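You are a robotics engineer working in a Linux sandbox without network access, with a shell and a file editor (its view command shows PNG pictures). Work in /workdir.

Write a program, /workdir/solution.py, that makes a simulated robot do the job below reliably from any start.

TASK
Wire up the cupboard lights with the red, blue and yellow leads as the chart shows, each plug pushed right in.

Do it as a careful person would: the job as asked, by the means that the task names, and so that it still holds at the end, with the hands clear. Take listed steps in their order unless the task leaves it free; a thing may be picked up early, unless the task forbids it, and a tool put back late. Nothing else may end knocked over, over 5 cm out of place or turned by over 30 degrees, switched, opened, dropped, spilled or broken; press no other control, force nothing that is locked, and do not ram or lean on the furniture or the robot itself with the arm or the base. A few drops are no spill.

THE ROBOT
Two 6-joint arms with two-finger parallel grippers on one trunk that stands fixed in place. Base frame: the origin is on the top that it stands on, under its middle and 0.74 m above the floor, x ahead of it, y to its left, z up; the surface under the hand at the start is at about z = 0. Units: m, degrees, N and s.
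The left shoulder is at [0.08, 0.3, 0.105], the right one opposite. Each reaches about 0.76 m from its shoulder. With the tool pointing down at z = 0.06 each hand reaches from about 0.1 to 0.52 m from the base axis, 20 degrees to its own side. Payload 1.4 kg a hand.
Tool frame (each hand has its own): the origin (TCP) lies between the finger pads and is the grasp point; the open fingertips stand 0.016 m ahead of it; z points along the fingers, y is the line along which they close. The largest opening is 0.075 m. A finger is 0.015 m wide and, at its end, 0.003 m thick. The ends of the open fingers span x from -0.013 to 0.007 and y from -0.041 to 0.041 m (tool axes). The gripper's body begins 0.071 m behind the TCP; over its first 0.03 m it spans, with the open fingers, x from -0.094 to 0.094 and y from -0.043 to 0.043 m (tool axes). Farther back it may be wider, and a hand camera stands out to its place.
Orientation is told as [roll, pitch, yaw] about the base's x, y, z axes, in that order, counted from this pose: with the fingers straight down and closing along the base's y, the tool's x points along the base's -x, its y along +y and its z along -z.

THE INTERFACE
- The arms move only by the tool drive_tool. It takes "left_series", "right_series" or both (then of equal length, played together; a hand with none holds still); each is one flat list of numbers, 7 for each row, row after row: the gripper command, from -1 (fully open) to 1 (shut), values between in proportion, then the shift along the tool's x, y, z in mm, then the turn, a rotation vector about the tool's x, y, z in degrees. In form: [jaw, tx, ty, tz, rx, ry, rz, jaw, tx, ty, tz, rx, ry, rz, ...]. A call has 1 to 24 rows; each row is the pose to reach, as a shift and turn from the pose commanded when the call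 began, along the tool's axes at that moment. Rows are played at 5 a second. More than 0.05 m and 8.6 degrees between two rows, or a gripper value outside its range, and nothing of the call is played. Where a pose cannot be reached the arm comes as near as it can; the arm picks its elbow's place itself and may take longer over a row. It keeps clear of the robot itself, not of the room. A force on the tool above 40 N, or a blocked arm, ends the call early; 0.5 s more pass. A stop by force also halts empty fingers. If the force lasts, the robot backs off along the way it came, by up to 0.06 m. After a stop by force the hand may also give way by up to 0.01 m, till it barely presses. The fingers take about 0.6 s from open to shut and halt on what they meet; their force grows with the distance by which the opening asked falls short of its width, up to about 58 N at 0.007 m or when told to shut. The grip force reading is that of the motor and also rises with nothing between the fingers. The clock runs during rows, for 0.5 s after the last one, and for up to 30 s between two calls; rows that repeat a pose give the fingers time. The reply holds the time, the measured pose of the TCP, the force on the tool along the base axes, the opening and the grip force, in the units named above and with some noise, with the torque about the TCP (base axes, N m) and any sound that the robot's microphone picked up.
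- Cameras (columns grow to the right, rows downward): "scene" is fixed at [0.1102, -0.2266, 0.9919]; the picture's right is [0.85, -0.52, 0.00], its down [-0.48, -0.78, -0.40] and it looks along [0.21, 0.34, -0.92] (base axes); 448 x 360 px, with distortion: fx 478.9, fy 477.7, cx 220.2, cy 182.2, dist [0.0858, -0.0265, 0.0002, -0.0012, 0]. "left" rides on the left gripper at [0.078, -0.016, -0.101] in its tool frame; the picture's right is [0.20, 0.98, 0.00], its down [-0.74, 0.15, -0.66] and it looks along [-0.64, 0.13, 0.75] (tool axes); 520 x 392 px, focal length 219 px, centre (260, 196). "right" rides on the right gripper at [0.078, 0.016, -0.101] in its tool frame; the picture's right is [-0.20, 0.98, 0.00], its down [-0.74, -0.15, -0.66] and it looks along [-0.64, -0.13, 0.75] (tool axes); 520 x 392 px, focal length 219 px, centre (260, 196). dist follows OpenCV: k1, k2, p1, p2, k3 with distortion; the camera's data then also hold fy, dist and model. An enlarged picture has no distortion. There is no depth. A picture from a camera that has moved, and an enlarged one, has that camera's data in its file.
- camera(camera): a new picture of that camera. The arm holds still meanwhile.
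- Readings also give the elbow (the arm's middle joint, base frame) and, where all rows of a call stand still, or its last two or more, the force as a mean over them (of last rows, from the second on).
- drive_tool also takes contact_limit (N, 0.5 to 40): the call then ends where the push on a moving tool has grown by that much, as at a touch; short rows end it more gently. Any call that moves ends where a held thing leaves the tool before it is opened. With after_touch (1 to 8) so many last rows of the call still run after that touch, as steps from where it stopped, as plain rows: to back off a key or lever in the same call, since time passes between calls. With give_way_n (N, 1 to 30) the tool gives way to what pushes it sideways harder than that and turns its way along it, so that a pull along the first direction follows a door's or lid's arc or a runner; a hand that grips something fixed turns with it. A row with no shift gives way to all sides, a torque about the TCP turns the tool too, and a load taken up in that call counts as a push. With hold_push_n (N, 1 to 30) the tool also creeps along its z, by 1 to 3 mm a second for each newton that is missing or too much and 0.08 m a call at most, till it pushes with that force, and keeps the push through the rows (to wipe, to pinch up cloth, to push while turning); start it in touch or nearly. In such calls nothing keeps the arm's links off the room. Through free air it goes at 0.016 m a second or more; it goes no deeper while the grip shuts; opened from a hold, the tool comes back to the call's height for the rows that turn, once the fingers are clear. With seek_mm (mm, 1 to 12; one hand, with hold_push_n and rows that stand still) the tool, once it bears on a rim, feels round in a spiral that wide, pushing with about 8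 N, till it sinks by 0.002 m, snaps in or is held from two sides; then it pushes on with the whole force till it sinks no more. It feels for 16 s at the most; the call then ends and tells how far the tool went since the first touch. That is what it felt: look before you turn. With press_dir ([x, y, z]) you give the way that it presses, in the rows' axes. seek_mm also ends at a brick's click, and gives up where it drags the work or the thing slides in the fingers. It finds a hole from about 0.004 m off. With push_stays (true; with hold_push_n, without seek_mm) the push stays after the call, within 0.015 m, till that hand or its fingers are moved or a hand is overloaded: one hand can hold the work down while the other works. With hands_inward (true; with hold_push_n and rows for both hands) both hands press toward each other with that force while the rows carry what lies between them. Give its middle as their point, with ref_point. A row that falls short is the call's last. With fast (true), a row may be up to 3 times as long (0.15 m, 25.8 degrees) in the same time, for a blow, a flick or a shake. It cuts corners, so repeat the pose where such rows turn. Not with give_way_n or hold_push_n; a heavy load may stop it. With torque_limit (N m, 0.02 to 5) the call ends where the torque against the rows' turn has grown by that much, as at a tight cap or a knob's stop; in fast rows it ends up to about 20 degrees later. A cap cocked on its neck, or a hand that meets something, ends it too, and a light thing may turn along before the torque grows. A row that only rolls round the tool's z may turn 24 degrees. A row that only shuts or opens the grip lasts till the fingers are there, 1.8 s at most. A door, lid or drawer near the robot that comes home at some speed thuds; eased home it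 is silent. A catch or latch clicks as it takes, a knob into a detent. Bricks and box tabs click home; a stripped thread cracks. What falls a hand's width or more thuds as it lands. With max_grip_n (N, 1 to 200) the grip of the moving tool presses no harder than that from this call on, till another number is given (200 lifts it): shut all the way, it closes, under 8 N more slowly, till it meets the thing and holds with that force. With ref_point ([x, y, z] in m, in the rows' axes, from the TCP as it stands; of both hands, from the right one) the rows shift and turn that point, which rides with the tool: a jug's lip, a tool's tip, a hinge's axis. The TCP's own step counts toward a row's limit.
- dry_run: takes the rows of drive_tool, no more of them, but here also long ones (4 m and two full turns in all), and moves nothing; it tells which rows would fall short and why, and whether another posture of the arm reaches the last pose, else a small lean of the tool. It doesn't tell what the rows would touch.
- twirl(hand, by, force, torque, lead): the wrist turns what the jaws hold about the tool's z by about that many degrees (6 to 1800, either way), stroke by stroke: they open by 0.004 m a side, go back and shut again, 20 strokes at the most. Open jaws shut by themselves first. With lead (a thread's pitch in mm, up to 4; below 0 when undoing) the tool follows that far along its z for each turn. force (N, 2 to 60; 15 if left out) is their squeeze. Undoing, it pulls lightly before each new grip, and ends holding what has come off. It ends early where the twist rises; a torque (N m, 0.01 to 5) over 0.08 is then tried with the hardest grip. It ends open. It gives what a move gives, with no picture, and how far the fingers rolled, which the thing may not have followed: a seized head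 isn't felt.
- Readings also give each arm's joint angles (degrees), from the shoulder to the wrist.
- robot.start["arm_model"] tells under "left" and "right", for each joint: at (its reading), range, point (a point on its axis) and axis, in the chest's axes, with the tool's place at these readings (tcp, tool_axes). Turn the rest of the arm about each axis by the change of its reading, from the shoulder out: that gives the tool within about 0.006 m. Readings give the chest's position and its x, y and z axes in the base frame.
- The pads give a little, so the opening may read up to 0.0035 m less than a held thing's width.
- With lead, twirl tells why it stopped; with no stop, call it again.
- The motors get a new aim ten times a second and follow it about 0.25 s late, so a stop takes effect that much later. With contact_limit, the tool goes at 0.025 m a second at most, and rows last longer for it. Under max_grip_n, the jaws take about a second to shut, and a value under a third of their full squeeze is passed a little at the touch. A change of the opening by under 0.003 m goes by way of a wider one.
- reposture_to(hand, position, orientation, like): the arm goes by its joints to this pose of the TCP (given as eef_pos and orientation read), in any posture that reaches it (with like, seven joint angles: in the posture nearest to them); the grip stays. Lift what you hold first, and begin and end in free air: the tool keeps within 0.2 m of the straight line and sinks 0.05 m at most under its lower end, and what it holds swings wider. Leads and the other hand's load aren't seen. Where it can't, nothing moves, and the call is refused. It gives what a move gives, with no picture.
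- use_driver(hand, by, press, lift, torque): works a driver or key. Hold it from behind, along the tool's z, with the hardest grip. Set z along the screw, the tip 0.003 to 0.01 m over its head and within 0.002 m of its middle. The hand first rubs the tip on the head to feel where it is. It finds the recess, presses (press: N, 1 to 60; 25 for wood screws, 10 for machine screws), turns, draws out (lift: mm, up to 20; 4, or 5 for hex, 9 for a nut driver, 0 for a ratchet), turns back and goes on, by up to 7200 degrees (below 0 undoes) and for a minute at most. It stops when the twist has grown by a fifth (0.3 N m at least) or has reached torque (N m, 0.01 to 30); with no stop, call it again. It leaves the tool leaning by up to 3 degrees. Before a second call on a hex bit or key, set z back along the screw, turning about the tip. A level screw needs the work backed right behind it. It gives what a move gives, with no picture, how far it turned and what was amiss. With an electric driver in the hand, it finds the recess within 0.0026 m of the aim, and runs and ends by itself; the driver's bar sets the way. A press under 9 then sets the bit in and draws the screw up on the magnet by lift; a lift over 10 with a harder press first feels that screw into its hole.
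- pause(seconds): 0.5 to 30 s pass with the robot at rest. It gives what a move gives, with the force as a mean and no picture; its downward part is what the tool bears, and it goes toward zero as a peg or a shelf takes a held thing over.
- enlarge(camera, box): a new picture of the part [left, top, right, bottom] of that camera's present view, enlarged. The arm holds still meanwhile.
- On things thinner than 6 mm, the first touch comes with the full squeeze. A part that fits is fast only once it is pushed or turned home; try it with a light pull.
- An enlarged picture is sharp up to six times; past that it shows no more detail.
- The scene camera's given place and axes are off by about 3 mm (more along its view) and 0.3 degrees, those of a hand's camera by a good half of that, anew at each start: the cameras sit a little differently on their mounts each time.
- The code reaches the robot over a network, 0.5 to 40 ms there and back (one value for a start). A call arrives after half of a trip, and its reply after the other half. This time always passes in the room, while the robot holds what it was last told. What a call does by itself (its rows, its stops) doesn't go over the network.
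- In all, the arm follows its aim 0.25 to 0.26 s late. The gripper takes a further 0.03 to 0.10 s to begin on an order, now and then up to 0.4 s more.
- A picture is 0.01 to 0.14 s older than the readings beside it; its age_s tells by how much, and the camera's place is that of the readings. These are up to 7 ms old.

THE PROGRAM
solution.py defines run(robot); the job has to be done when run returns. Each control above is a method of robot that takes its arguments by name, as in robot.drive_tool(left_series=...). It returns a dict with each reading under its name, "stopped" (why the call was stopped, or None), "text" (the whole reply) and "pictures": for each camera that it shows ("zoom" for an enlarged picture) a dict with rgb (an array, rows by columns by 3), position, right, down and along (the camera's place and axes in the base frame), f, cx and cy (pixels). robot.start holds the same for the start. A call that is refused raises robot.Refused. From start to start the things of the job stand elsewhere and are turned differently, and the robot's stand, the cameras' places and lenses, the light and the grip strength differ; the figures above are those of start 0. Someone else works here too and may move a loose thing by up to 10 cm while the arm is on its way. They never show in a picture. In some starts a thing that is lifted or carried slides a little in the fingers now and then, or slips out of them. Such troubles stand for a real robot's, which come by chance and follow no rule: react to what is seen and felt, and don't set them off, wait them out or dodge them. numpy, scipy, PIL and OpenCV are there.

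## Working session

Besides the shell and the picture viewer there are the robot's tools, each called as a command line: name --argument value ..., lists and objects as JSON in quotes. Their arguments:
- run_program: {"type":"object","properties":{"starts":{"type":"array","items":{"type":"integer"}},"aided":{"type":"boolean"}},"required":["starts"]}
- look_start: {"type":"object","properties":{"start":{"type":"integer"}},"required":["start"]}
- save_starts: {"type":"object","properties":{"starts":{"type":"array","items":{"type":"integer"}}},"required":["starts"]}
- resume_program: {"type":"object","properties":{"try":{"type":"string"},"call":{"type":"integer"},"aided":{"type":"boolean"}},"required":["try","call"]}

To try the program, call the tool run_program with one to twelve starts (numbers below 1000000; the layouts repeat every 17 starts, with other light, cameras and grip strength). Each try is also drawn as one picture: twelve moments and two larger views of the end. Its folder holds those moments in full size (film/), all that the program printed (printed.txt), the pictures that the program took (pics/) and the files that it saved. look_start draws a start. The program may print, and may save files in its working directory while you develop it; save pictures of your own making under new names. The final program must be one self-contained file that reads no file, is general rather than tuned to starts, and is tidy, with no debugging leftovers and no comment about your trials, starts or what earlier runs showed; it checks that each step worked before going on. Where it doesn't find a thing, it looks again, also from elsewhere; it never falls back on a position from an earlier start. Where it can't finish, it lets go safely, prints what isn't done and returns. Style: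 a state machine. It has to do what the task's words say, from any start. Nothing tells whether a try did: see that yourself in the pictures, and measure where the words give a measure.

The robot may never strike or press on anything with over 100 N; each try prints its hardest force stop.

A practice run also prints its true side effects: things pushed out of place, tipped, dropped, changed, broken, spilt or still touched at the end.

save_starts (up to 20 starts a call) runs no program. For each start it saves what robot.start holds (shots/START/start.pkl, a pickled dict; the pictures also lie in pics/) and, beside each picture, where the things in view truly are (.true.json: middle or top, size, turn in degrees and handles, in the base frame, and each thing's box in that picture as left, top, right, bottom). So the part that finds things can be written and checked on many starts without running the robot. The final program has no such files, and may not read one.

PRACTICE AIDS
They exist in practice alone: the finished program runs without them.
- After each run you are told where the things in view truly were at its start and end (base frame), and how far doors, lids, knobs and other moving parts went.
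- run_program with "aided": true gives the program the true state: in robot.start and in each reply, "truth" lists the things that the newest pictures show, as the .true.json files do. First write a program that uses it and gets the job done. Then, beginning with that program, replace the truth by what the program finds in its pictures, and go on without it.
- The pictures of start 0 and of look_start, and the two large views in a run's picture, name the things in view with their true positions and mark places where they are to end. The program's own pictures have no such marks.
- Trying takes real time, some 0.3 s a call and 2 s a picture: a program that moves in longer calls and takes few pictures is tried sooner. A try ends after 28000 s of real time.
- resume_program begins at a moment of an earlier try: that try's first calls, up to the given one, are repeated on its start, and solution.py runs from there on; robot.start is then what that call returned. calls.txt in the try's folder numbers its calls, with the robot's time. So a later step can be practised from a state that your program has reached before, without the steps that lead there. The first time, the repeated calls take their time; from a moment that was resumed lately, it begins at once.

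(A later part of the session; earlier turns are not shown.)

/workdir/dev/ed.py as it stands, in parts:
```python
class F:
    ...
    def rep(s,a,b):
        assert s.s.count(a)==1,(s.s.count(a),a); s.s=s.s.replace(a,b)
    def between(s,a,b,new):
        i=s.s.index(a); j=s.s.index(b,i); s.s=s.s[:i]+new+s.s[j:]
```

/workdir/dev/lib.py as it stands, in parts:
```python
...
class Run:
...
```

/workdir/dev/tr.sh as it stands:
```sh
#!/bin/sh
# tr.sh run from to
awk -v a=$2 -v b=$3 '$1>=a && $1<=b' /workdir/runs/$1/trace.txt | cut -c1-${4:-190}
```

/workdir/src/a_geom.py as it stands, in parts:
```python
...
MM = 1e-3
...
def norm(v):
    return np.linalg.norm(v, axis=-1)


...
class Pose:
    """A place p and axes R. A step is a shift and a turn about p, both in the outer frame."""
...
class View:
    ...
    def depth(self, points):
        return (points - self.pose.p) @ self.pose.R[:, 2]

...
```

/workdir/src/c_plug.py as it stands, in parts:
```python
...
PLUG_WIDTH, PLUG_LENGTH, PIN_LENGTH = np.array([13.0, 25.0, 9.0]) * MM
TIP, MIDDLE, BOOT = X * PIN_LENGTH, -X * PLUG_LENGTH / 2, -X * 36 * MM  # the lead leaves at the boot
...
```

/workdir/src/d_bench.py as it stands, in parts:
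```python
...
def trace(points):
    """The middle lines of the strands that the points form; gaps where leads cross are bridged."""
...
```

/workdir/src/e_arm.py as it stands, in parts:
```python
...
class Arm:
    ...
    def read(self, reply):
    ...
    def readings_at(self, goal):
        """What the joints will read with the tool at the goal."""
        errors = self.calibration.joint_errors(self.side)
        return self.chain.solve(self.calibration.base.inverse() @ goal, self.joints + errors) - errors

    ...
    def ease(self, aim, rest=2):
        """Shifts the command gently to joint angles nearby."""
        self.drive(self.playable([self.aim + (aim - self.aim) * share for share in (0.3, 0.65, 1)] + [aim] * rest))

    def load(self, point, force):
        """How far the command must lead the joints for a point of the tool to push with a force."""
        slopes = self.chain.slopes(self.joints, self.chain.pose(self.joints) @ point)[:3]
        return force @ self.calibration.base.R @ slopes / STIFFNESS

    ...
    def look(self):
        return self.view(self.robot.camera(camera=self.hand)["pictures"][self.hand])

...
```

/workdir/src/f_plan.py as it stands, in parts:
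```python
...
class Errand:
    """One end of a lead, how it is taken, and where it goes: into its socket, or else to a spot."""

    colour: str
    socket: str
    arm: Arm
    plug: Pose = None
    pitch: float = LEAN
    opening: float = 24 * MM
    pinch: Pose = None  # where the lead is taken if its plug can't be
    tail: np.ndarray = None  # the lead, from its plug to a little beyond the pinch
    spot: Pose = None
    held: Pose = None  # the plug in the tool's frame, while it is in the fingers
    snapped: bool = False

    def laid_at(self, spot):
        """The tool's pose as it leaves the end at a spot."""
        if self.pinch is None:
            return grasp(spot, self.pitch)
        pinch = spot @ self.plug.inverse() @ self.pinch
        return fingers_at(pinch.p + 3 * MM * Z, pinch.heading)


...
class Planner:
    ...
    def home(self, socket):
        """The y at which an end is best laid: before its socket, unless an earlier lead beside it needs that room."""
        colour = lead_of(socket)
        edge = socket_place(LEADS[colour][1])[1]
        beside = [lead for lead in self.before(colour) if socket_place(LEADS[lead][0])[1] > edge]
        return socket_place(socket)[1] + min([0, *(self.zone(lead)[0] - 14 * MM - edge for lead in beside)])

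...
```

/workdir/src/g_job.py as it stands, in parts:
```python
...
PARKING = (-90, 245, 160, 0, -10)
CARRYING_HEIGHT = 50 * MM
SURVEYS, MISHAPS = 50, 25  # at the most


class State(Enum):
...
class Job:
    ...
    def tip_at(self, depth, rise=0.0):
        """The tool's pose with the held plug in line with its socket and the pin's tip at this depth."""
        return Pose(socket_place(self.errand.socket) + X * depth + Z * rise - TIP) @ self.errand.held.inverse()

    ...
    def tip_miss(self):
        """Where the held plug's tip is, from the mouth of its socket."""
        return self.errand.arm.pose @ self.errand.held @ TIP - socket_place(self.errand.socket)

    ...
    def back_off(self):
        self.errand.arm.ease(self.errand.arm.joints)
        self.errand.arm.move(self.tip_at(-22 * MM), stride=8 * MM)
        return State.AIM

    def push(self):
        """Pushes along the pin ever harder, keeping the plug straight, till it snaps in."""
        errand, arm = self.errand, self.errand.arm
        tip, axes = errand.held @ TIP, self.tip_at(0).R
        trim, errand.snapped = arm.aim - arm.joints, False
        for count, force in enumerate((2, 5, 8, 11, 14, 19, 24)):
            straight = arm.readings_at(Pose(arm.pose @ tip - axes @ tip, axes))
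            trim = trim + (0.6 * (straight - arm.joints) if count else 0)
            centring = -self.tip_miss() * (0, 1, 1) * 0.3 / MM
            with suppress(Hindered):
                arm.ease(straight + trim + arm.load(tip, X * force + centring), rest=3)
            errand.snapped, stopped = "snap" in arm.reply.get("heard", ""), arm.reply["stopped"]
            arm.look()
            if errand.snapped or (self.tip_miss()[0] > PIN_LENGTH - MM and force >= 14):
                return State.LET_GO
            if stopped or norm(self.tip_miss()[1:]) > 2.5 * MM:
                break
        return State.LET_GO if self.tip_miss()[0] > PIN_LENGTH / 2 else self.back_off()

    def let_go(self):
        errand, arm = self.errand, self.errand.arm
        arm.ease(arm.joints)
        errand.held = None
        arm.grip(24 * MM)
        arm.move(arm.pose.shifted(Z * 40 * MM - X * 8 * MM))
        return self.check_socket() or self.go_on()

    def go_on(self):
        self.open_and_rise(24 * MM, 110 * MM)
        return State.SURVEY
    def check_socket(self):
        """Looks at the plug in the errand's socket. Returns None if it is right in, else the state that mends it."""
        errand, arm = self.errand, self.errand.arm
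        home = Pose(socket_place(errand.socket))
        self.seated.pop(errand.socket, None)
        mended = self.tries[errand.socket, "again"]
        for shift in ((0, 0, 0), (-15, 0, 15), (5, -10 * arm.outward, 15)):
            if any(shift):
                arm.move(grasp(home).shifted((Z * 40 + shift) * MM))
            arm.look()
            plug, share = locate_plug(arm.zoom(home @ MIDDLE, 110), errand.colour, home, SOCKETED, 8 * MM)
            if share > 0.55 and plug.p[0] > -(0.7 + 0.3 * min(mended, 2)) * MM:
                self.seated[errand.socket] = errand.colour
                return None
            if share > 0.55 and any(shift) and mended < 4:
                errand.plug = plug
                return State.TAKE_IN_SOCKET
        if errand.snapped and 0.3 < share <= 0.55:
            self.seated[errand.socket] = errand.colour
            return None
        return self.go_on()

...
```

```bash
cd /workdir && python3 - <<'E'
exec(open('dev/lib.py').read())
R=Run('022_start139')
last=None
for c,(n,k,o) in enumerate(R.log):
    for t in o.get('truth',[]):
        if t['name']=='red plug' and t['centre'][0]>.35 and t['centre'][1]>.1:
            s=(tuple(t['centre']),t.get('tilt'))
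            if s!=last: print(c,n,t if last is None else s)
            last=s
E
grep -E "locate|STATE (LET_GO|INSPECT|PUSH|TAKE_IN)|ERRAND" runs/022_start139/trace.txt | cut -c1-150 | tail -70
```

```text
168 drive_tool {'name': 'red plug', 'centre': [0.351, 0.15, 0.031], 'size': [0.013, 0.013, 0.046], 'yaw': -175.0, 'tilt': 88, 'foot_top_z': [0.024, 0.038]}
170 drive_tool ((0.351, 0.151, 0.031), 88)
172 drive_tool ((0.354, 0.15, 0.033), 85)
174 drive_tool ((0.355, 0.151, 0.033), 84)
176 drive_tool ((0.356, 0.151, 0.033), 84)
182 drive_tool ((0.357, 0.151, 0.033), 84)
187 drive_tool ((0.356, 0.151, 0.033), 84)
198 drive_tool ((0.356, 0.151, 0.033), 85)
200 drive_tool ((0.356, 0.15, 0.033), 85)
202 drive_tool ((0.356, 0.15, 0.033), 86)
206 drive_tool ((0.357, 0.15, 0.033), 86)
208 drive_tool ((0.358, 0.15, 0.033), 85)
210 drive_tool ((0.36, 0.15, 0.033), 86)
213 drive_tool ((0.36, 0.15, 0.032), 87)
220 drive_tool ((0.36, 0.15, 0.031), 90)
224 drive_tool ((0.36, 0.151, 0.031), 91)
226 drive_tool ((0.36, 0.151, 0.031), 90)
228 drive_tool ((0.36, 0.151, 0.031), 89)
232 drive_tool ((0.361, 0.151, 0.031), 89)
59   ERRAND blue switch OUT right plug [ -87.8 -106.9    6.5] h38 open 18 pitch 0 pinch [-129.8 -140.3    0. ] h57 tail 54 spot [ -48.5 -186.     6.5]
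77   ERRAND blue switch OUT right plug [ -51.8 -169.5    6.5] h14 open 32 pitch -15 pinch None tail 0 spot [ -48.5 -186.     6.5] h0
87     locate [ -50.7 -171.1    6.3] h13 share 1.00 step [ 0.4 -2.   0.1] [-0.1 -0.5  0.1]
97   ERRAND red switch IN right plug [ -73.1 -146.4    6.5] h-14 open 32 pitch -15 pinch None tail 0 spot None
107     locate [ -75.1 -149.7    6.5] h-16 share 0.75 step [-1.7 -3.1  0.1] [-0.2 -0.6 -0.9]
112     locate [-22.5 -81.6  31.7] h0 share 0.74 step [0.  0.1 0.1] [-0.  -0.6  0.2]
117     locate [-11.4 -79.9  31.9] h-1 share 0.79 step [ 0.1  0.  -0. ] [-0.1 -0.1  0.1]
131 STATE PUSH -> LET_GO
136     locate [  0.  -80.9  31.4] h0 share 0.99 step [0.  0.1 0.4] [ 2.2 -1.7  0.5]
138 STATE LET_GO -> SURVEY
143   ERRAND red driver OUT left plug [-117.5   84.2    6.5] h28 open 32 pitch -15 pinch None tail 0 spot None
157     locate [-117.4   87.8    6.4] h28 share 0.85 step [-1.8  1.8  0. ] [-0.1 -0.3 -0.3]
162     locate [-22.6  86.9  33.1] h-1 share 0.99 step [ 0.  -0.3  0.9] [ 0.5 -2.6 -0.4]
167     locate [-14.7  87.3  30.8] h-0 share 0.98 step [-0.1 -0.1  0.3] [ 0.  -0.8 -0.3]
185 STATE PUSH -> LET_GO
190     locate [-3.8 86.8 31.3] h-0 share 0.97 step [-3.8 -0.2  0.3] [-3.3 -0.5 -0.2]
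193     locate [-3.6 86.8 31.2] h-0 share 0.97 step [-3.6 -0.2  0.2] [-3.2  0.1 -0.1]
193 STATE LET_GO -> TAKE_IN_SOCKET
199     locate [-3.2 87.2 31.2] h-2 share 0.98 step [ 0.8  1.1 -0.1] [ 1.9  0.2 -2.2]
199 STATE TAKE_IN_SOCKET -> PUSH
211 STATE PUSH -> LET_GO
216     locate [-1.4 86.5 31.3] h1 share 0.99 step [-1.4 -0.5  0.3] [-1.  -1.4  0.6]
219     locate [-1.3 86.8 31.3] h1 share 0.99 step [-1.3 -0.2  0.3] [-0.2 -1.   1.2]
219 STATE LET_GO -> TAKE_IN_SOCKET
225     locate [-2.7 86.7 31.4] h1 share 1.00 step [-0.6  2.7  0.1] [ 2.5 -0.6 -0.3]
225 STATE TAKE_IN_SOCKET -> PUSH
233 STATE PUSH -> LET_GO
238     locate [-0.4 86.8 31.4] h-0 share 0.99 step [-0.4 -0.2  0.4] [-3.8 -2.2 -0.2]
240 STATE LET_GO -> SURVEY
245   ERRAND blue switch OUT right plug [ -50.8 -190.2    6.5] h1 open 32 pitch -15 pinch None tail 0 spot None
255     locate [ -49.8 -194.7    6.7] h-2 share 0.86 step [ 0.7 -3.5  0.3] [-1.4 -0.4 -1.5]
260     locate [ -23.  -144.1   32.4] h1 share 0.86 step [0.1 0.  0. ] [ 0.4 -0.4  0.2]
265     locate [ -11.5 -144.3   31.8] h-0 share 0.86 step [0.1 0.  0. ] [ 0.3 -0.3  0.1]
281 STATE PUSH -> LET_GO
286     locate [  -0.  -144.9   31.4] h1 share 0.99 step [-0.   0.1  0.4] [ 3.  -1.3  0.6]
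288 STATE LET_GO -> SURVEY
293   ERRAND blue light B IN right plug [ -32.4 -251.8    6.5] h-21 open 32 pitch -15 pinch None tail 0 spot None
303     locate [ -33.7 -253.2    6.8] h-22 share 0.71 step [-1.  -2.1  0.2] [-2.   0.  -0.6]
308     locate [ -21.4 -198.4   32.2] h0 share 0.75 step [0.1 0.  0.1] [ 0.2 -0.6 -0. ]
313     locate [ -11.4 -197.9   31.6] h-1 share 0.89 step [ 0.1 -0.  -0. ] [ 0.1 -0.1 -0.1]
329 STATE PUSH -> LET_GO
334     locate [  -0.1 -199.    31.4] h0 share 0.99 step [-0.1  0.   0.4] [ 1.3 -1.9  0.1]
336 STATE LET_GO -> SURVEY
341   ERRAND yellow light B LINK right plug [-146.  -242.1    6.5] h-11 open 32 pitch -15 pinch None tail 0 spot None
351     locate [-149.6 -244.8    6.4] h-13 share 0.74 step [-0.7 -2.4  0.1] [ 0.2 -0.3 -0.3]
356     locate [ -24.3 -235.    31. ] h0 share 0.83 step [ 0.1  0.  -0.1] [-0.1  0.1  0.2]
361     locate [ -12.8 -234.5   31.7] h0 share 0.80 step [ 0.1  0.1 -0. ] [ 0.1 -0.2  0.2]
375 STATE PUSH -> LET_GO
380     locate [  -0.2 -235.2   31.4] h0 share 0.92 step [-0.2 -0.2  0.4] [ 1.1 -2.2  0.3]
382 STATE LET_GO -> SURVEY
387   ERRAND yellow light A IN left plug [-41.9 253.7   6.5] h5 open 24 pitch -15 pinch None tail 0 spot None
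397     locate [-40.9 256.9   6.3] h3 share 0.84 step [-1.   3.3  0. ] [-0.2 -0.3 -1.3]
402     locate [-23.1 233.1  31.2] h0 share 0.99 step [ 0.  -0.   0.3] [-0. -1.  0.]
407     locate [-13.6 233.9  30.5] h0 share 0.98 step [ 0.  -0.   0.1] [-0.  -0.4 -0. ]
421 STATE PUSH -> LET_GO
426     locate [ -1.1 233.8  31.3] h0 share 0.99 step [-1.1 -0.2  0.3] [-1.7 -0.8  0.4]
429     locate [ -1.  233.9  31.3] h1 share 0.98 step [-1.  -0.1  0.3] [-2.1 -1.   0.5]
429 STATE LET_GO -> TAKE_IN_SOCKET
435     locate [ -0.9 234.3  31.3] h-0 share 0.98 step [0.4 1.4 0. ] [ 2.1 -0.3 -0.7]
435 STATE TAKE_IN_SOCKET -> PUSH
445 STATE PUSH -> LET_GO
450     locate [  0.1 233.9  31.3] h0 share 0.99 step [ 0.1 -0.1  0.3] [-1.2 -0.6  0.2]
452 STATE LET_GO -> SURVEY
459     locate [  -0.  -235.1   31.4] h0 share 0.80 step [-0.  -0.1  0.4] [ 1.  -2.2  0.2]
462     locate [  -0.2 -198.9   31.4] h0 share 0.99 step [-0.2  0.1  0.4] [ 1.7 -1.9  0.2]
465     locate [   0.1 -144.8   31.3] h0 share 0.99 step [0.1 0.2 0.3] [ 2.9 -1.6  0.4]
468     locate [  0.  -80.9  31.4] h0 share 0.99 step [0.  0.1 0.4] [ 2.3 -1.7  0.5]
475     locate [-0.5 86.8 31.4] h-0 share 0.99 step [-0.5 -0.2  0.4] [-3.8 -1.9 -0.1]
478     locate [  0.1 233.9  31.3] h0 share 0.99 step [ 0.1 -0.1  0.3] [-1.4 -0.6  0.3]
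478 STATE INSPECT -> FINISH
```

```bash
cd /workdir && dev/tr.sh 022_start139 157 238 200; dev/tr.sh 022_start139 405 450 200
```

```text
157     view 0 l [-131.8   77.8    7. ] [ -0.6 -15.3  28.2] tip [-107.7    3.2  -24.4] [ 0.2 -1.3 28. ]
157     locate [-117.4   87.8    6.4] h28 share 0.85 step [-1.8  1.8  0. ] [-0.1 -0.3 -0.3]
157 STATE TAKE_PLUG -> CARRY
158     drive l [-47.9  83.8  34.7] [ -0.3 -14.1   0.3] F [-4.2  1.4 -1.1] lag [-0.5  0.7 -0.7 -0.5 -0.5 -0.7] gap 11.9   
158 STATE CARRY -> AIM
159     view 7 l [-48.4  86.   33.4] [  0.3 -14.    0. ] tip [-22.1   1.1   1.4] [ 0.6 -0.3 -0.3]
160     drive l [-39.5  84.4  33.7] [ -0.3 -13.9   0.5] F [-5.2  1.3 -0.2] lag [-0.3  0.6 -0.6 -0.7 -0.6 -0.7] gap 11.9   
161     view 6 l [-39.9  85.   33.2] [ -0.2 -13.9   0.3] tip [-13.6   0.1   1.2] [ 0.  -0.2 -0.1]
162     view 0 l [-39.9  85.   33.2] [ -0.2 -13.9   0.3] tip [-13.6   0.1   1.2] [ 0.  -0.2 -0.1]
162     locate [-22.6  86.9  33.1] h-1 share 0.99 step [ 0.  -0.3  0.9] [ 0.5 -2.6 -0.4]
163     drive l [-33.5  83.7  32.8] [ -0.5 -13.9   0.7] F [-5.3  1.5 -1.1] lag [-0.3  0.8 -0.6 -0.7 -0.3 -0.5] gap 11.9   
164     view 6 l [-33.8  84.1  32.6] [ -0.4 -13.9   0.6] tip [-7.5 -1.   1.9] [ 0.3 -2.8 -0.2]
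165     drive l [-31.9  85.3  30.8] [ -0.3 -13.7   0.9] F [-3.4  1.8 -1. ] lag [-0.3  1.1 -1.2 -0.5 -0.3 -0.3] gap 11.9   
166     view 6 l [-31.9  85.4  30.7] [ -0.3 -13.7   0.9] tip [-5.6  0.5 -0.1] [ 0.4 -2.6  0. ]
167     view 0 l [-31.9  85.4  30.7] [ -0.3 -13.7   0.9] tip [-5.6  0.5 -0.1] [ 0.4 -2.6  0. ]
167     locate [-14.7  87.3  30.8] h-0 share 0.98 step [-0.1 -0.1  0.3] [ 0.  -0.8 -0.3]
168     drive l [-25.7  84.2  29.9] [ -0.4 -13.7   1.3] F [-4.9  0.5 -1.3] lag [-0.3  0.4 -0.6 -0.5 -0.3 -0.4] gap 11.9   
169     view 6 l [-25.7  84.7  29.6] [ -0.3 -13.7   1.3] tip [ 0.5 -0.3 -0.7] [ 0.4 -3.5  0.2]
170     drive l [-25.3  84.9  29.9] [ -0.4 -13.8   1.4] F [-3.8  1.1 -1.4] lag [-0.4  0.6 -0.9 -0.5 -0.4 -0.4] gap 11.9   
171     view 6 l [-25.4  84.9  29.8] [ -0.4 -13.8   1.3] tip [ 0.8 -0.  -0.5] [ 0.4 -3.5  0.2]
171 STATE AIM -> PUSH
172     drive l [-22.6  84.3  31.9] [ -0.9 -11.1   1.6] F [-6.9  2.3 -3. ] lag [-0.6  0.7 -1.6 -1.6  0.2 -0.7] gap 11.9   
173     view 6 l [-23.1  84.7  31.6] [ -0.7 -11.    1.5] tip [ 3.1 -0.2  0. ] [-0.  -0.8  0.3]
174     drive l [-20.8  85.1  32.2] [ -0.5 -10.3   1.2] F [-10.2   2.   -3.4] lag [-0.9  0.2 -1.8 -5.   1.7 -0.7] gap 11.9   
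175     view 6 l [-21.8  85.   31.8] [ -0.5 -10.    1.1] tip [ 4.4 -0.1 -0.2] [ 0.2  0.2 -0.1]
176     drive l [-19.6  84.8  32.1] [ -0.8 -10.1   1.2] F [-13.1   0.7  -3.3] lag [-1.2 -0.  -2.3 -8.   3.4 -0.6] gap 11.9   
177     view 6 l [-20.4  85.   31.8] [-0.8 -9.9  1.2] tip [ 5.7 -0.  -0.2] [-0.1  0.3 -0. ]
178     drive l [-19.   84.9  31.8] [ -0.8 -10.2   1.1] F [-14.8  -1.6  -4.1] lag [ -1.5  -0.1  -3.  -11.    4.9  -0.5] gap 11.9   
179     view 6 l [-20.1  85.   31.8] [-0.7 -9.9  1.1] tip [ 6.1 -0.1 -0.3] [-0.1  0.3 -0.1]
180     drive l [-19.2  85.1  32. ] [ -0.7 -10.1   1.1] F [-17.    0.5  -3.7] lag [ -1.8  -0.4  -3.4 -14.2   6.3  -0.5] gap 11.9   
181     view 6 l [-20.   85.   31.8] [-0.7 -9.9  1.1] tip [ 6.2 -0.  -0.3] [-0.   0.3 -0.1]
182     drive l [-18.1  85.2  32.1] [ -0.8 -10.2   1.2] F [-20.3  -0.1  -5.2] lag [ -2.2  -0.9  -4.2 -19.1   8.9  -0.4] gap 11.9   
183     view 6 l [-19.9  85.1  31.8] [-0.7 -9.8  1. ] tip [ 6.2  0.  -0.3] [-0.   0.4 -0.2]
184     drive l [-18.4  85.4  32.1] [ -0.6 -10.2   1.1] F [-23.    0.1  -4.6] lag [ -2.8  -1.3  -5.  -24.4  11.3  -0.3] gap 11.9   
185     view 6 l [-19.9  85.2  31.8] [-0.7 -9.8  1. ] tip [ 6.3  0.1 -0.4] [-0.   0.4 -0.2]
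185 STATE PUSH -> LET_GO
186     drive l [-24.5  84.2  31.2] [-0.8 -9.   0.6] F [-3.   1.  -0.2] lag [-0.3  0.1 -0.3 -0.7  0.6  0.1] gap 11.9   
187     drive l [-23.8  85.3  31.5] [-0.4 -9.1  0.7] F [-3.   0.9  0.1] lag [-0.2 -0.  -0.1 -1.1  0.3  0.1] gap 23.9   
188     drive l [-30.1  84.9  72.3] [-0.6 -9.6  0.9] F [-0.1  1.7 -2.2] lag [ 0.3 -0.5 -0.9  0.5  0.2  0.6] gap 23.9   
189     view 8 l [-28.   88.3  71.6] [-0.2 -9.9  1.3] 
190     view 0 l [-28.   88.3  71.6] [-0.2 -9.9  1.3] 
190     locate [-3.8 86.8 31.3] h-0 share 0.97 step [-3.8 -0.2  0.3] [-3.3 -0.5 -0.2]
191     drive l [-33.1  85.9  82.9] [  0.2 -14.3   0.1] F [ 4.3 -0.4  2.2] lag [ 0.3 -1.3  1.2 -1.   0.5  0.4] gap 23.9   
192     view 8 l [-32.7  87.2  81.8] [  0.4 -14.3   0.1] 
193     view 0 l [-32.7  87.2  81.8] [  0.4 -14.3   0.1] 
193     locate [-3.6 86.8 31.2] h-0 share 0.97 step [-3.6 -0.2  0.2] [-3.2  0.1 -0.1]
193 STATE LET_GO -> TAKE_IN_SOCKET
194     drive l [-22.9  87.5  44.3] [ -0.1 -14.8  -0.2] F [-1.6 -1.3  2.5] lag [-0.   0.8  0.8 -0.7 -0.3 -0.3] gap 23.9   
195     view 7 l [-23.3  87.2  44. ] [  0.  -14.9  -0.4] 
196     drive l [-21.8  86.6  29.8] [ -0.1 -15.1  -0.1] F [ 0.7 -1.4  2.6] lag [-0.1  0.7  0.9 -0.6  0.5  0.7] gap 23.9   
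197     view 7 l [-22.1  86.7  29.6] [ -0.  -15.   -0.3] 
198     drive l [-22.5  85.9  29.7] [ -0.3 -14.9  -0.2] F [ 0.5 -1.8  3.8] lag [-0.1  0.7  0.9 -0.7  0.7  0.6] gap 12.0   
199     view 0 l [-22.5  85.9  29.7] [ -0.3 -14.9  -0.2] tip [ 4.9 -1.   0.2] [-3.5  0.3 -0. ]
199     locate [-3.2 87.2 31.2] h-2 share 0.98 step [ 0.8  1.1 -0.1] [ 1.9  0.2 -2.2]
199 STATE TAKE_IN_SOCKET -> PUSH
200     drive l [-22.4  84.   29.5] [  0.  -15.5   2.4] F [-3.6  2.   1.3] lag [ 0.1  1.1 -0.1 -1.8  2.7  0.5] gap 12.0   
201     view 6 l [-22.4  84.5  29.5] [  0.1 -15.4   2.3] tip [ 5.8 -0.4  0.2] [-1.1 -0.   0.3]
202     drive l [-21.8  85.1  29.5] [  1.1 -16.1   2. ] F [-6.9  2.   2. ] lag [-0.4  1.3 -1.1 -4.1  3.6  0.2] gap 12.0   
203     view 6 l [-22.6  84.5  29.4] [  1.1 -16.    1.8] tip [ 5.7 -0.5  0.3] [-0.2 -0.5  0.2]
204     drive l [-21.5  84.5  29.5] [  1.3 -15.9   1.9] F [-10.9   2.1   0.9] lag [-0.8  1.  -1.7 -6.6  5.   0.1] gap 12.0   
205     view 6 l [-22.2  84.7  29.1] [  1.4 -15.8   1.8] tip [ 6.  -0.3 -0. ] [ 0.1 -0.3  0.2]
206     drive l [-20.8  84.8  29.5] [  1.4 -16.    2. ] F [-13.6   3.5  -0.6] lag [-1.3  0.9 -2.4 -9.4  6.1 -0.2] gap 12.0   
207     view 6 l [-21.9  84.7  29.1] [  1.4 -15.8   1.8] tip [ 6.3 -0.3  0. ] [ 0.1 -0.3  0.2]
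208     drive l [-20.1  84.8  29.4] [  1.6 -15.8   1.8] F [-16.6   2.6  -0.5] lag [ -1.7   0.6  -2.8 -12.3   7.4  -0.3] gap 12.0   
209     view 6 l [-21.   84.8  29.1] [  1.6 -15.6   1.8] tip [ 7.2 -0.2 -0.1] [ 0.3 -0.1  0.2]
210     drive l [-17.5  84.9  29.5] [  1.8 -16.4   1.9] F [-19.3   0.3  -3.3] lag [ -2.5   0.4  -4.  -16.5   9.1  -0.7] gap 12.0   
211     view 6 l [-19.2  84.6  29. ] [  1.7 -16.    1.8] tip [ 9.  -0.3 -0. ] [ 0.4 -0.6  0.3]
211 STATE PUSH -> LET_GO
212     drive l [-22.7  83.3  28.5] [  1.6 -15.4   1.4] F [ 2.7 -1.4  0.9] lag [-0.3  0.1 -0.2 -0.5  0.6  0.1] gap 12.0   
213     drive l [-22.5  85.2  29. ] [  2.  -15.4   1.5] F [ 0.8 -1.5  0.5] lag [-0.2  0.1 -0.1 -0.9  0.3  0.1] gap 24.1   
214     drive l [-26.1  83.4  72.4] [  1.2 -16.4   2.1] F [ 1.2 -0.6 -0.8] lag [ 0.4 -0.6 -0.6  0.9  0.6  0.5] gap 24.1   
215     view 7 l [-24.6  86.1  71.6] [  1.5 -16.5   2.4] 
216     view 0 l [-24.6  86.1  71.6] [  1.5 -16.5   2.4] 
216     locate [-1.4 86.5 31.3] h1 share 0.99 step [-1.4 -0.5  0.3] [-1.  -1.4  0.6]
217     drive l [-33.9  84.5  82.1] [ -0.1 -14.7  -0. ] F [ 1.1 -0.8 -2.3] lag [-0.6 -0.9 -1.2  1.1 -0.4 -0.9] gap 24.1   
218     view 9 l [-34.1  84.1  81.8] [  0.1 -14.8  -0.4] 
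219     view 0 l [-34.1  84.1  81.8] [  0.1 -14.8  -0.4] 
219     locate [-1.3 86.8 31.3] h1 share 0.99 step [-1.3 -0.2  0.3] [-0.2 -1.   1.2]
219 STATE LET_GO -> TAKE_IN_SOCKET
220     drive l [-22.1  86.3  42. ] [  0.1 -14.7   1.1] F [-0.  -1.3  0.9] lag [-0.5  0.6  0.5 -0.7 -0.4 -0.7] gap 24.1   
221     view 7 l [-21.8  86.5  41.8] [  0.1 -14.7   1. ] 
222     drive l [-21.6  88.2  29.4] [ -0.  -15.    1.2] F [-0.8 -0.1  1.8] lag [-0.2  1.1  0.3 -0.6  0.6 -0.5] gap 24.1   
223     view 7 l [-21.8  87.8  29.4] [ -0.1 -15.    1.2] 
224     drive l [-22.6  85.   29.5] [ -0.7 -14.8   1.2] F [-2.   0.2  3.7] lag [-0.3  0.9  0.5 -0.5  1.1 -0.6] gap 11.9   
225     view 0 l [-22.6  85.   29.5] [ -0.7 -14.8   1.2] tip [ 6.9 -2.9  0.4] [-0.9 -0.9  1.1]
225     locate [-2.7 86.7 31.4] h1 share 1.00 step [-0.6  2.7  0.1] [ 2.5 -0.6 -0.3]
225 STATE TAKE_IN_SOCKET -> PUSH
226     drive l [-22.1  85.2  29.9] [ -2.2 -14.    0.9] F [-5.7 -0.2  0.1] lag [-0.8  1.2 -0.3 -1.7  1.6 -0.7] gap 11.9   
227     view 6 l [-22.3  85.2  29.9] [ -2.2 -13.9   0.7] tip [ 6.6 -0.3  0.5] [ 0.2 -0.6 -0.1]
228     drive l [-21.5  85.6  30.1] [ -2.2 -13.6   0.9] F [-8.1 -0.2 -0.4] lag [-1.1  1.  -1.  -4.5  3.  -0.7] gap 11.9   
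229     view 6 l [-22.3  85.3  30.1] [ -2.2 -13.5   0.7] tip [ 6.7 -0.3  0.5] [ 0.2 -0.2 -0.1]
230     drive l [-21.2  85.2  30.4] [ -2.2 -13.5   0.9] F [-13.    0.6  -1.3] lag [-1.5  0.8 -1.4 -7.5  4.3 -0.8] gap 11.9   
231     view 6 l [-22.3  85.3  30.2] [ -2.2 -13.3   0.7] tip [ 6.6 -0.3  0.4] [ 0.2  0.  -0.1]
232     drive l [-20.1  85.5  30.3] [ -2.2 -13.5   0.9] F [-12.5  -1.8  -1.4] lag [ -1.8   0.3  -1.7 -10.5   5.7  -0.6] gap 11.9 snap  
233     view 6 l [-21.   85.2  30.2] [ -2.3 -13.3   0.9] tip [ 8.  -0.3  0.5] [0.1 0.  0.1]
233 STATE PUSH -> LET_GO
234     drive l [-23.3  84.2  30.4] [ -2.6 -13.    0.8] F [-2.6 -0.  -2.4] lag [-0.1  0.2 -0.2 -0.3  0.4 -0.1] gap 11.9   
235     drive l [-23.4  83.7  30.4] [ -2.6 -12.9   0.7] F [0.1 0.7 0.3] lag [-0.2  0.1 -0.1 -0.4  0.5 -0.1] gap 23.9   
236     drive l [-29.   83.6  75.2] [ -2.8 -13.3   1. ] F [ 0.2  0.4 -1.6] lag [ 0.5 -0.6  0.1 -0.   0.5  0.6] gap 23.9   
237     view 8 l [-27.3  86.6  74.6] [ -2.5 -13.5   1.3] 
238     view 0 l [-27.3  86.6  74.6] [ -2.5 -13.5   1.3] 
238     locate [-0.4 86.8 31.4] h-0 share 0.99 step [-0.4 -0.2  0.4] [-3.8 -2.2 -0.2]
405     drive l [-27.  232.5  30.3] [ -0.1 -15.4   1.6] F [-5.2 -0.9 -0.8] lag [-0.3  0.5 -0.9 -0.2  0.3  0.5] gap 12.0   
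406     view 5 l [-28.1 232.4  30.7] [ -0.1 -15.3   1.6] tip [-4.6 -0.  -0.4] [ 0.1 -1.1  0.5]
407     view 0 l [-28.1 232.4  30.7] [ -0.1 -15.3   1.6] tip [-4.6 -0.  -0.4] [ 0.1 -1.1  0.5]
407     locate [-13.6 233.9  30.5] h0 share 0.98 step [ 0.  -0.   0.1] [-0.  -0.4 -0. ]
408     drive l [-23.3 232.1  31.7] [ -0.4 -15.5   1.8] F [-5.  -1.1 -1.1] lag [-0.2  0.5 -0.6 -0.3  0.6  0.6] gap 12.0   
409     view 5 l [-23.8 232.   31.9] [ -0.4 -15.4   1.9] tip [-0.3 -0.4  0.9] [-0.2 -1.7  0.6]
410     drive l [-23.  232.2  31.8] [ -0.3 -15.2   2. ] F [-6.3 -2.1  0.2] lag [-0.2  0.8 -0.7 -0.6  0.6  0.5] gap 12.0   
411     view 5 l [-23.6 231.9  32.1] [ -0.3 -15.2   2. ] tip [-0.1 -0.4  1. ] [-0.2 -1.4  0.7]
411 STATE AIM -> PUSH
412     drive l [-21.1 231.9  32.5] [ -0.2 -14.2   1.9] F [-8.1 -1.4 -0.1] lag [-0.3  0.7 -1.2 -2.3  0.8 -0.1] gap 12.0   
413     view 4 l [-22.6 231.8  32.5] [ -0.4 -13.9   2. ] tip [ 0.9 -0.5  0.9] [-0.3 -0.2  0.8]
414     drive l [-20.8 232.1  32.4] [ -0.2 -14.    2. ] F [-9.9 -0.9 -0.5] lag [-0.2  0.5 -1.9 -5.5  1.  -0.8] gap 12.0   
415     view 4 l [-21.6 231.8  32.5] [ -0.4 -13.8   2. ] tip [ 2.  -0.5  0.9] [-0.3 -0.1  0.8]
416     drive l [-19.5 232.2  32.9] [ -0.3 -14.    1.5] F [-11.1  -0.2  -0.4] lag [-0.1  0.4 -2.6 -8.7  1.3 -0.7] gap 12.0   
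417     view 4 l [-20.6 232.   32.6] [ -0.3 -13.8   1.6] tip [ 3.  -0.5  1. ] [-0.2 -0.   0.3]
418     drive l [-18.  232.3  32.8] [ -0.2 -14.1   1.5] F [-15.2  -1.   -1.5] lag [ -0.1   0.2  -3.3 -11.8   1.5  -0.9] gap 12.0   
419     view 5 l [-19.5 232.   32.7] [ -0.2 -13.8   1.5] tip [ 4.  -0.5  1.1] [-0.1 -0.   0.3]
420     drive l [-15.4 232.4  32.8] [ -0.1 -14.    1.2] F [-15.9  -0.7  -3.6] lag [ -0.1  -0.3  -3.6 -15.1   1.6  -0.8] gap 12.0 snap  
421     view 5 l [-16.4 232.1  32.6] [ -0.2 -13.8   1.2] tip [ 7.1 -0.5  0.9] [-0.1 -0.   0. ]
421 STATE PUSH -> LET_GO
422     drive l [-18.1 231.2  32.2] [ -0.4 -13.4   1.2] F [ 0.2 -0.7 -1.1] lag [-0.1  0.  -0.1 -0.5  0.3 -0.1] gap 12.0   
423     drive l [-17.8 232.8  32.1] [ -0.  -13.5   1.2] F [-1.8 -0.5 -1.2] lag [ 0.   0.  -0.1 -0.5 -0.   0. ] gap 23.9   
424     drive l [-21.2 232.6  74.6] [ -0.1 -14.6   1.2] F [-0.3  0.  -1.3] lag [-0.  -0.4 -0.4  0.5 -0.  -0. ] gap 23.9   
425     view 8 l [-22.3 233.6  74.1] [  0.2 -14.3   1. ] 
426     view 2 l [-22.4 233.6  74.2] [  0.2 -14.3   1. ] 
426     locate [ -1.1 233.8  31.3] h0 share 0.99 step [-1.1 -0.2  0.3] [-1.7 -0.8  0.4]
427     drive l [-29.9 233.8  84.1] [  0.1 -15.1  -0. ] F [ 3.5 -1.2  2.1] lag [-0.4 -0.9  0.9  0.7 -0.5 -0.7] gap 23.9   
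428     view 8 l [-30.2 233.4  84.1] [  0.  -15.1  -0.1] 
429     view 3 l [-30.2 233.4  84.1] [  0.1 -15.1  -0.1] 
429     locate [ -1.  233.9  31.3] h1 share 0.98 step [-1.  -0.1  0.3] [-2.1 -1.   0.5]
429 STATE LET_GO -> TAKE_IN_SOCKET
430     drive l [-20.2 232.6  42.3] [ -0.1 -15.1   0.7] F [ 0.9 -0.   3.1] lag [-0.4  0.6  0.3 -0.4 -0.4  0.4] gap 23.9   
431     view 7 l [-21.4 232.7  42.5] [ -0.1 -14.9   0.5] 
432     drive l [-18.6 234.5  30.5] [  0.1 -15.3   0.6] F [ 0.1 -0.3  2.1] lag [-0.2  0.6  0.8 -0.7  0.4 -0.5] gap 23.9   
433     view 5 l [-19.7 233.8  30.8] [ -0.1 -15.1   0.8] 
434     drive l [-19.9 232.9  30.8] [ -0.5 -15.    0.6] F [-0.3 -1.6  4.2] lag [-0.2  0.6  0.8 -0.8  0.9 -0.3] gap 12.0   
435     view 0 l [-19.9 232.9  30.8] [ -0.5 -15.    0.6] tip [ 7.7 -1.   0.4] [-2.4 -0.9  0.2]
435     locate [ -0.9 234.3  31.3] h-0 share 0.98 step [0.4 1.4 0. ] [ 2.1 -0.3 -0.7]
435 STATE TAKE_IN_SOCKET -> PUSH
436     drive l [-19.2 232.8  30.9] [ -0.4 -14.5   0.7] F [-5.1 -0.6  1.9] lag [ 0.   1.1 -0.4 -1.9  1.3  0.2] gap 11.9   
437     view 5 l [-20.5 232.3  31.1] [ -0.5 -14.3   0.7] tip [ 7.5 -0.3  0.5] [-0.4 -0.5 -0.4]
438     drive l [-19.7 231.3  31.2] [ -0.4 -14.5   0.5] F [-9.9  0.3  2.2] lag [-0.   1.2 -1.5 -4.7  1.9  0.5] gap 11.9   
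439     view 5 l [-20.6 232.3  31.2] [ -0.4 -14.4   0.8] tip [ 7.4 -0.3  0.6] [-0.3 -0.6 -0.3]
440     drive l [-19.2 232.3  31.4] [ -0.3 -14.2   0.7] F [-11.3  -0.4   1.8] lag [ 0.2  0.9 -2.1 -8.   2.2  0.6] gap 11.9   
441     view 4 l [-20.6 232.3  31.3] [ -0.4 -13.9   0.8] tip [ 7.4 -0.3  0.5] [-0.3 -0.1 -0.2]
442     drive l [-18.7 232.6  31.5] [  0.  -13.9   0.6] F [-13.    0.4   0.5] lag [  0.2   0.4  -2.4 -11.4   2.2   0.7] gap 11.9   
443     view 4 l [-19.8 232.3  31.5] [ -0.  -13.7   0.7] tip [ 8.2 -0.3  0.5] [ 0.   0.1 -0.3]
444     drive l [-18.3 232.8  31.7] [  0.1 -14.    0.8] F [-12.9   1.    0.5] lag [  0.2   0.4  -3.3 -14.6   2.2   0.6] gap 11.9   
445     view 4 l [-19.6 232.2  31.5] [  0.1 -13.7   0.8] tip [ 8.4 -0.3  0.6] [ 0.1  0.1 -0.1]
445 STATE PUSH -> LET_GO
446     drive l [-21.4 232.   31.3] [ -0.1 -13.4   0.9] F [ 0.3 -0.5  0.2] lag [ 0.   0.  -0.1 -0.6  0.2 -0.1] gap 11.9   
447     drive l [-20.9 231.5  31.3] [ -0.  -13.4   0.8] F [-0.4 -0.1  0.1] lag [-0.1  0.  -0.  -0.6  0.2 -0.1] gap 23.9   
448     drive l [-25.5 231.7  70.2] [ -0.  -14.1   0.8] F [ 1.4  0.7 -1. ] lag [-0.  -0.6 -0.9  1.   0.2 -0. ] gap 23.9   
449     view 8 l [-26.3 232.3  69.7] [  0.1 -13.9   0.6] 
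450     view 3 l [-26.3 232.4  69.7] [  0.1 -13.9   0.6] 
450     locate [  0.1 233.9  31.3] h0 share 0.99 step [ 0.1 -0.1  0.3] [-1.2 -0.6  0.2]
```

```bash
cd /workdir && cat > dev/depth.py <<'E'
# depth.py runs...: per push: steps, snap, and the depth measured afterwards
import sys,re,numpy as np,collections
first=[];insp=[];rows=[]
for r in sys.argv[1:]:
    T=open(r+'/trace.txt').read().split('\n'); push=None; sock=None; mode=None; n=collections.Counter()
    for i,l in enumerate(T):
        if 'ERRAND' in l and 'None'!=l.split()[-1][-4:]+'x': sock=' '.join(l.split()[2:6])
        if l.endswith('-> PUSH'): push=[]; again='TAKE_IN' in l
        elif push is not None and 'drive' in l: push.append(l)
        elif push is not None and 'view' in l: tip=float(re.search(r'tip \[ *(\S+)',l)[1])
        elif push is not None and 'STATE PUSH' in l:
            loc=next((m for m in T[i:i+12] if 'locate' in m),None) if 'LET_GO' in l else None
            d=float(re.search(r'locate \[ *(\S+)',loc)[1]) if loc else None
            F=max(-float(re.search(r'F \[ *(\S+)',p)[1]) for p in push)
            rows.append((r.split('/')[-1],l.split()[0],sock,again,len(push),any('snap' in p for p in push),any('blocked' in p for p in push),F,tip,d,l.split()[-1])); push=None
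    k=[i for i,l in enumerate(T) if 'STATE INSPECT -> FINISH' in l]
    if k: insp+=[(float(re.search(r'locate \[ *(\S+)',m)[1]),r.split('/')[-1],m.split()[0]) for m in [m for m in T[:k[0]] if 'locate' in m][-6:]]
d=np.array([x[9] for x in rows if not x[3] and x[9] is not None])
print('first pushes',len(d),'hist',dict(sorted(collections.Counter(np.round(d,1).tolist()).items())))
print('steps',collections.Counter(x[4] for x in rows if not x[3]),'snaps',sum(x[5] for x in rows if not x[3]),'blocked',sum(x[6] for x in rows),'max F',max(x[7] for x in rows))
print('inspect',dict(sorted(collections.Counter(round(x[0],1) for x in insp).items())))
for x in rows:
    if x[3] or x[9] is None or x[9]<-.45 or not x[5]: print(*x)
print([x for x in insp if x[0]<-.45])
E
python3 dev/depth.py runs/017_* runs/018_* runs/019_* runs/020_* runs/022_*
```

```text
first pushes 264 hist {-4.0: 1, -3.8: 1, -3.7: 1, -1.1: 1, -0.4: 2, -0.3: 2, -0.2: 16, -0.1: 38, -0.0: 106, 0.1: 65, 0.2: 28, 0.3: 3}
steps Counter({6: 148, 5: 113, 7: 2, 4: 1}) snaps 261 blocked 5 max F 23.8
inspect {-0.5: 2, -0.4: 2, -0.3: 6, -0.2: 17, -0.1: 50, -0.0: 77, 0.1: 71, 0.2: 35, 0.3: 3, 0.5: 1}
018_start55 542 yellow light A IN True 5 False False 17.0 9.1 -0.1 LET_GO
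018_start72 590 yellow light A IN True 5 False False 18.2 8.7 0.2 LET_GO
020_start106 651 FAULT slide [-0.4 0. False 4 False True 2.5 4.8 -4.0 LET_GO
020_start106 677 FAULT slide [-0.4 0. True 6 True False 17.6 10.1 0.2 LET_GO
020_start112 531 blue switch OUT right False 6 False False 18.6 8.5 -3.7 LET_GO
020_start112 555 blue switch OUT right True 5 True False 15.1 9.2 -0.1 LET_GO
022_start139 185 red driver OUT left False 7 False False 23.0 6.3 -3.8 LET_GO
022_start139 211 red driver OUT left True 6 False False 19.3 9.0 -1.4 LET_GO
022_start139 233 red driver OUT left True 4 True False 13.0 8.0 -0.4 LET_GO
022_start139 421 yellow light A IN False 5 True False 15.9 7.1 -1.1 LET_GO
022_start139 445 yellow light A IN True 5 False False 13.0 8.4 0.1 LET_GO
[(-0.5, '020_start115', '537'), (-0.5, '022_start139', '475')]
```

```bash
cd /workdir && grep -h -B2 "blocked" runs/01[789]_*/trace.txt runs/020_*/trace.txt | grep drive | cut -c1-200 | head -14
python3 - <<'E'
exec(open('/workdir/dev/ed.py').read())
with F('src/f_plan.py') as f:
    f.rep('''    snapped: bool = False
''','''    trim: np.ndarray = None  # what the joints' command needs on top of a push to keep the plug straight
    snapped: bool = False
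''')
with F('src/g_job.py') as f:
    f.between('''    def push(self):''','''    def let_go(self):''','''    def push(self):
        """Pushes along the pin ever harder till the plug snaps in, then once more to bring it right home."""
        errand, arm = self.errand, self.errand.arm
        errand.trim, errand.snapped = arm.aim - arm.joints, False
        for force in PUSHES:
            unhindered = self.press(force)
            if errand.snapped or (self.tip_miss()[0] > PIN_LENGTH - MM and force >= 14):
                if unhindered:
                    self.press(force + 2)
                return State.LET_GO
            if not unhindered or norm(self.tip_miss()[1:]) > 2.5 * MM:
                break
        return State.LET_GO if self.tip_miss()[0] > PIN_LENGTH / 2 else self.back_off()

    def press(self, force):
        """One push, with the plug kept straight, and a look after it. Returns whether it ran to its end."""
        errand, arm = self.errand, self.errand.arm
        tip, axes = errand.held @ TIP, self.tip_at(0).R
        straight = arm.readings_at(Pose(arm.pose @ tip - axes @ tip, axes))
        if force > PUSHES[0]:
            errand.trim = errand.trim + 0.6 * (straight - arm.joints)
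        centring = -self.tip_miss() * (0, 1, 1) * 0.3 / MM
        with suppress(Hindered):
            arm.ease(straight + errand.trim + arm.load(tip, X * force + centring), rest=3)
        errand.snapped |= "snap" in arm.reply.get("heard", "")
        arm.look()
        return not arm.reply["stopped"]

''')
    f.rep('''CARRYING_HEIGHT = 50 * MM
''','''CARRYING_HEIGHT = 50 * MM
PUSHES = (2, 5, 8, 11, 14, 19, 24)  # N
''')
    f.rep('''        mended = self.tries[errand.socket, "again"]
''','''        mended = self.tries[errand.socket, "again"]
        proud = (0.5 if mended < 3 else 1.0) * MM  # what is left after three more pushes is the picture's error
''')
    f.rep('''plug.p[0] > -(0.7 + 0.3 * min(mended, 2)) * MM:''','''plug.p[0] > -proud:''')
E
grep -n "reply" src/e_arm.py; ./mk.sh
```

```text
497     drive l [-20.9 233.2  31. ] [ -1.6 -13.4   0.5] F [-14.2  -0.6  -4.6] lag [ -0.1  -0.5  -3.8 -15.8  -0.3   0.4] gap 12.0   
499     drive l [-20.  232.8  30.2] [ -1.7 -13.6   0.5] F [ 0.2 -0.7 -1.3] lag [0. 0. 0. 0. 0. 0.] gap 12.0 snap stopped in row 6 (left hand): the arm was blocked; the commanded pose is now the measur
518     drive l [-22.8 233.4  31. ] [ -1.  -13.2   0.2] F [-13.5  -1.   -3. ] lag [ -0.3  -0.5  -3.7 -15.6  -0.2  -0.5] gap 11.9   
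520     drive l [-21.4 233.2  30.1] [ -1.  -13.5  -0. ] F [-0.2 -0.8 -3.3] lag [0. 0. 0. 0. 0. 0.] gap 11.9 snap stopped in row 6 (left hand): the arm was blocked; the commanded pose is now the measur
671     drive l [-20.3 233.8  32. ] [ -2.1 -11.6   0.6] F [-8.1  0.5 -1.2] lag [  0.2  -1.3  -2.1 -16.6  -0.2   0.4] gap 12.0   
673     drive l [-19.  233.4  30.9] [ -2.1 -12.    0.6] F [-0.1 -0.7 -2.9] lag [0. 0. 0. 0. 0. 0.] gap 12.0 snap stopped in row 6 (left hand): the arm was blocked; the commanded pose is now the measur
466     drive l [-18.3 233.   31.8] [ -1.5 -10.2  -0.8] F [-16.8   0.1  -5.3] lag [ -0.3  -0.9  -4.8 -20.9   0.4   0.3] gap 12.0   
468     drive l [-19.6 232.4  31.3] [-1.7 -9.9 -0.6] F [-0.5 -0.7 -1.8] lag [0. 0. 0. 0. 0. 0.] gap 12.0 snap stopped in row 6 (left hand): the arm was blocked; the commanded pose is now the measured 
648     drive l [-22.1 234.7  31.4] [ -2.  -11.7   0.6] F [-2.5 -0.5  0.5] lag [  0.1  -1.4  -0.4 -10.3   1.1  -0.6] gap 12.0   
650     drive l [-24.  234.8  30.5] [ -1.6 -11.3   0.3] F [ 0.2 -0.6 -0.9] lag [0. 0. 0. 0. 0. 0.] gap 12.0  stopped in row 6 (left hand): the arm was blocked; the commanded pose is now the measured o
123:    def read(self, reply):
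124:        roll, pitch, yaw = np.array(reply[self.hand + "_orientation"]) * DEG
125:        tool = Pose(reply[self.hand + "_eef_pos"], pointing(yaw, pitch, roll))
126:        joints = self.chain.solve(tool, np.array(reply[self.hand + "_joint angles"])[JOINTS] * DEG)
128:        self.joints, self.reply = joints, reply
129:        self.gap = reply[self.hand + "_finger_gap"]
130:        self.force = self.calibration.base.R @ reply[self.hand + "_contact_force"]
163:            if "out of reach" in self.reply["text"] or self.reply["stopped"]:
```

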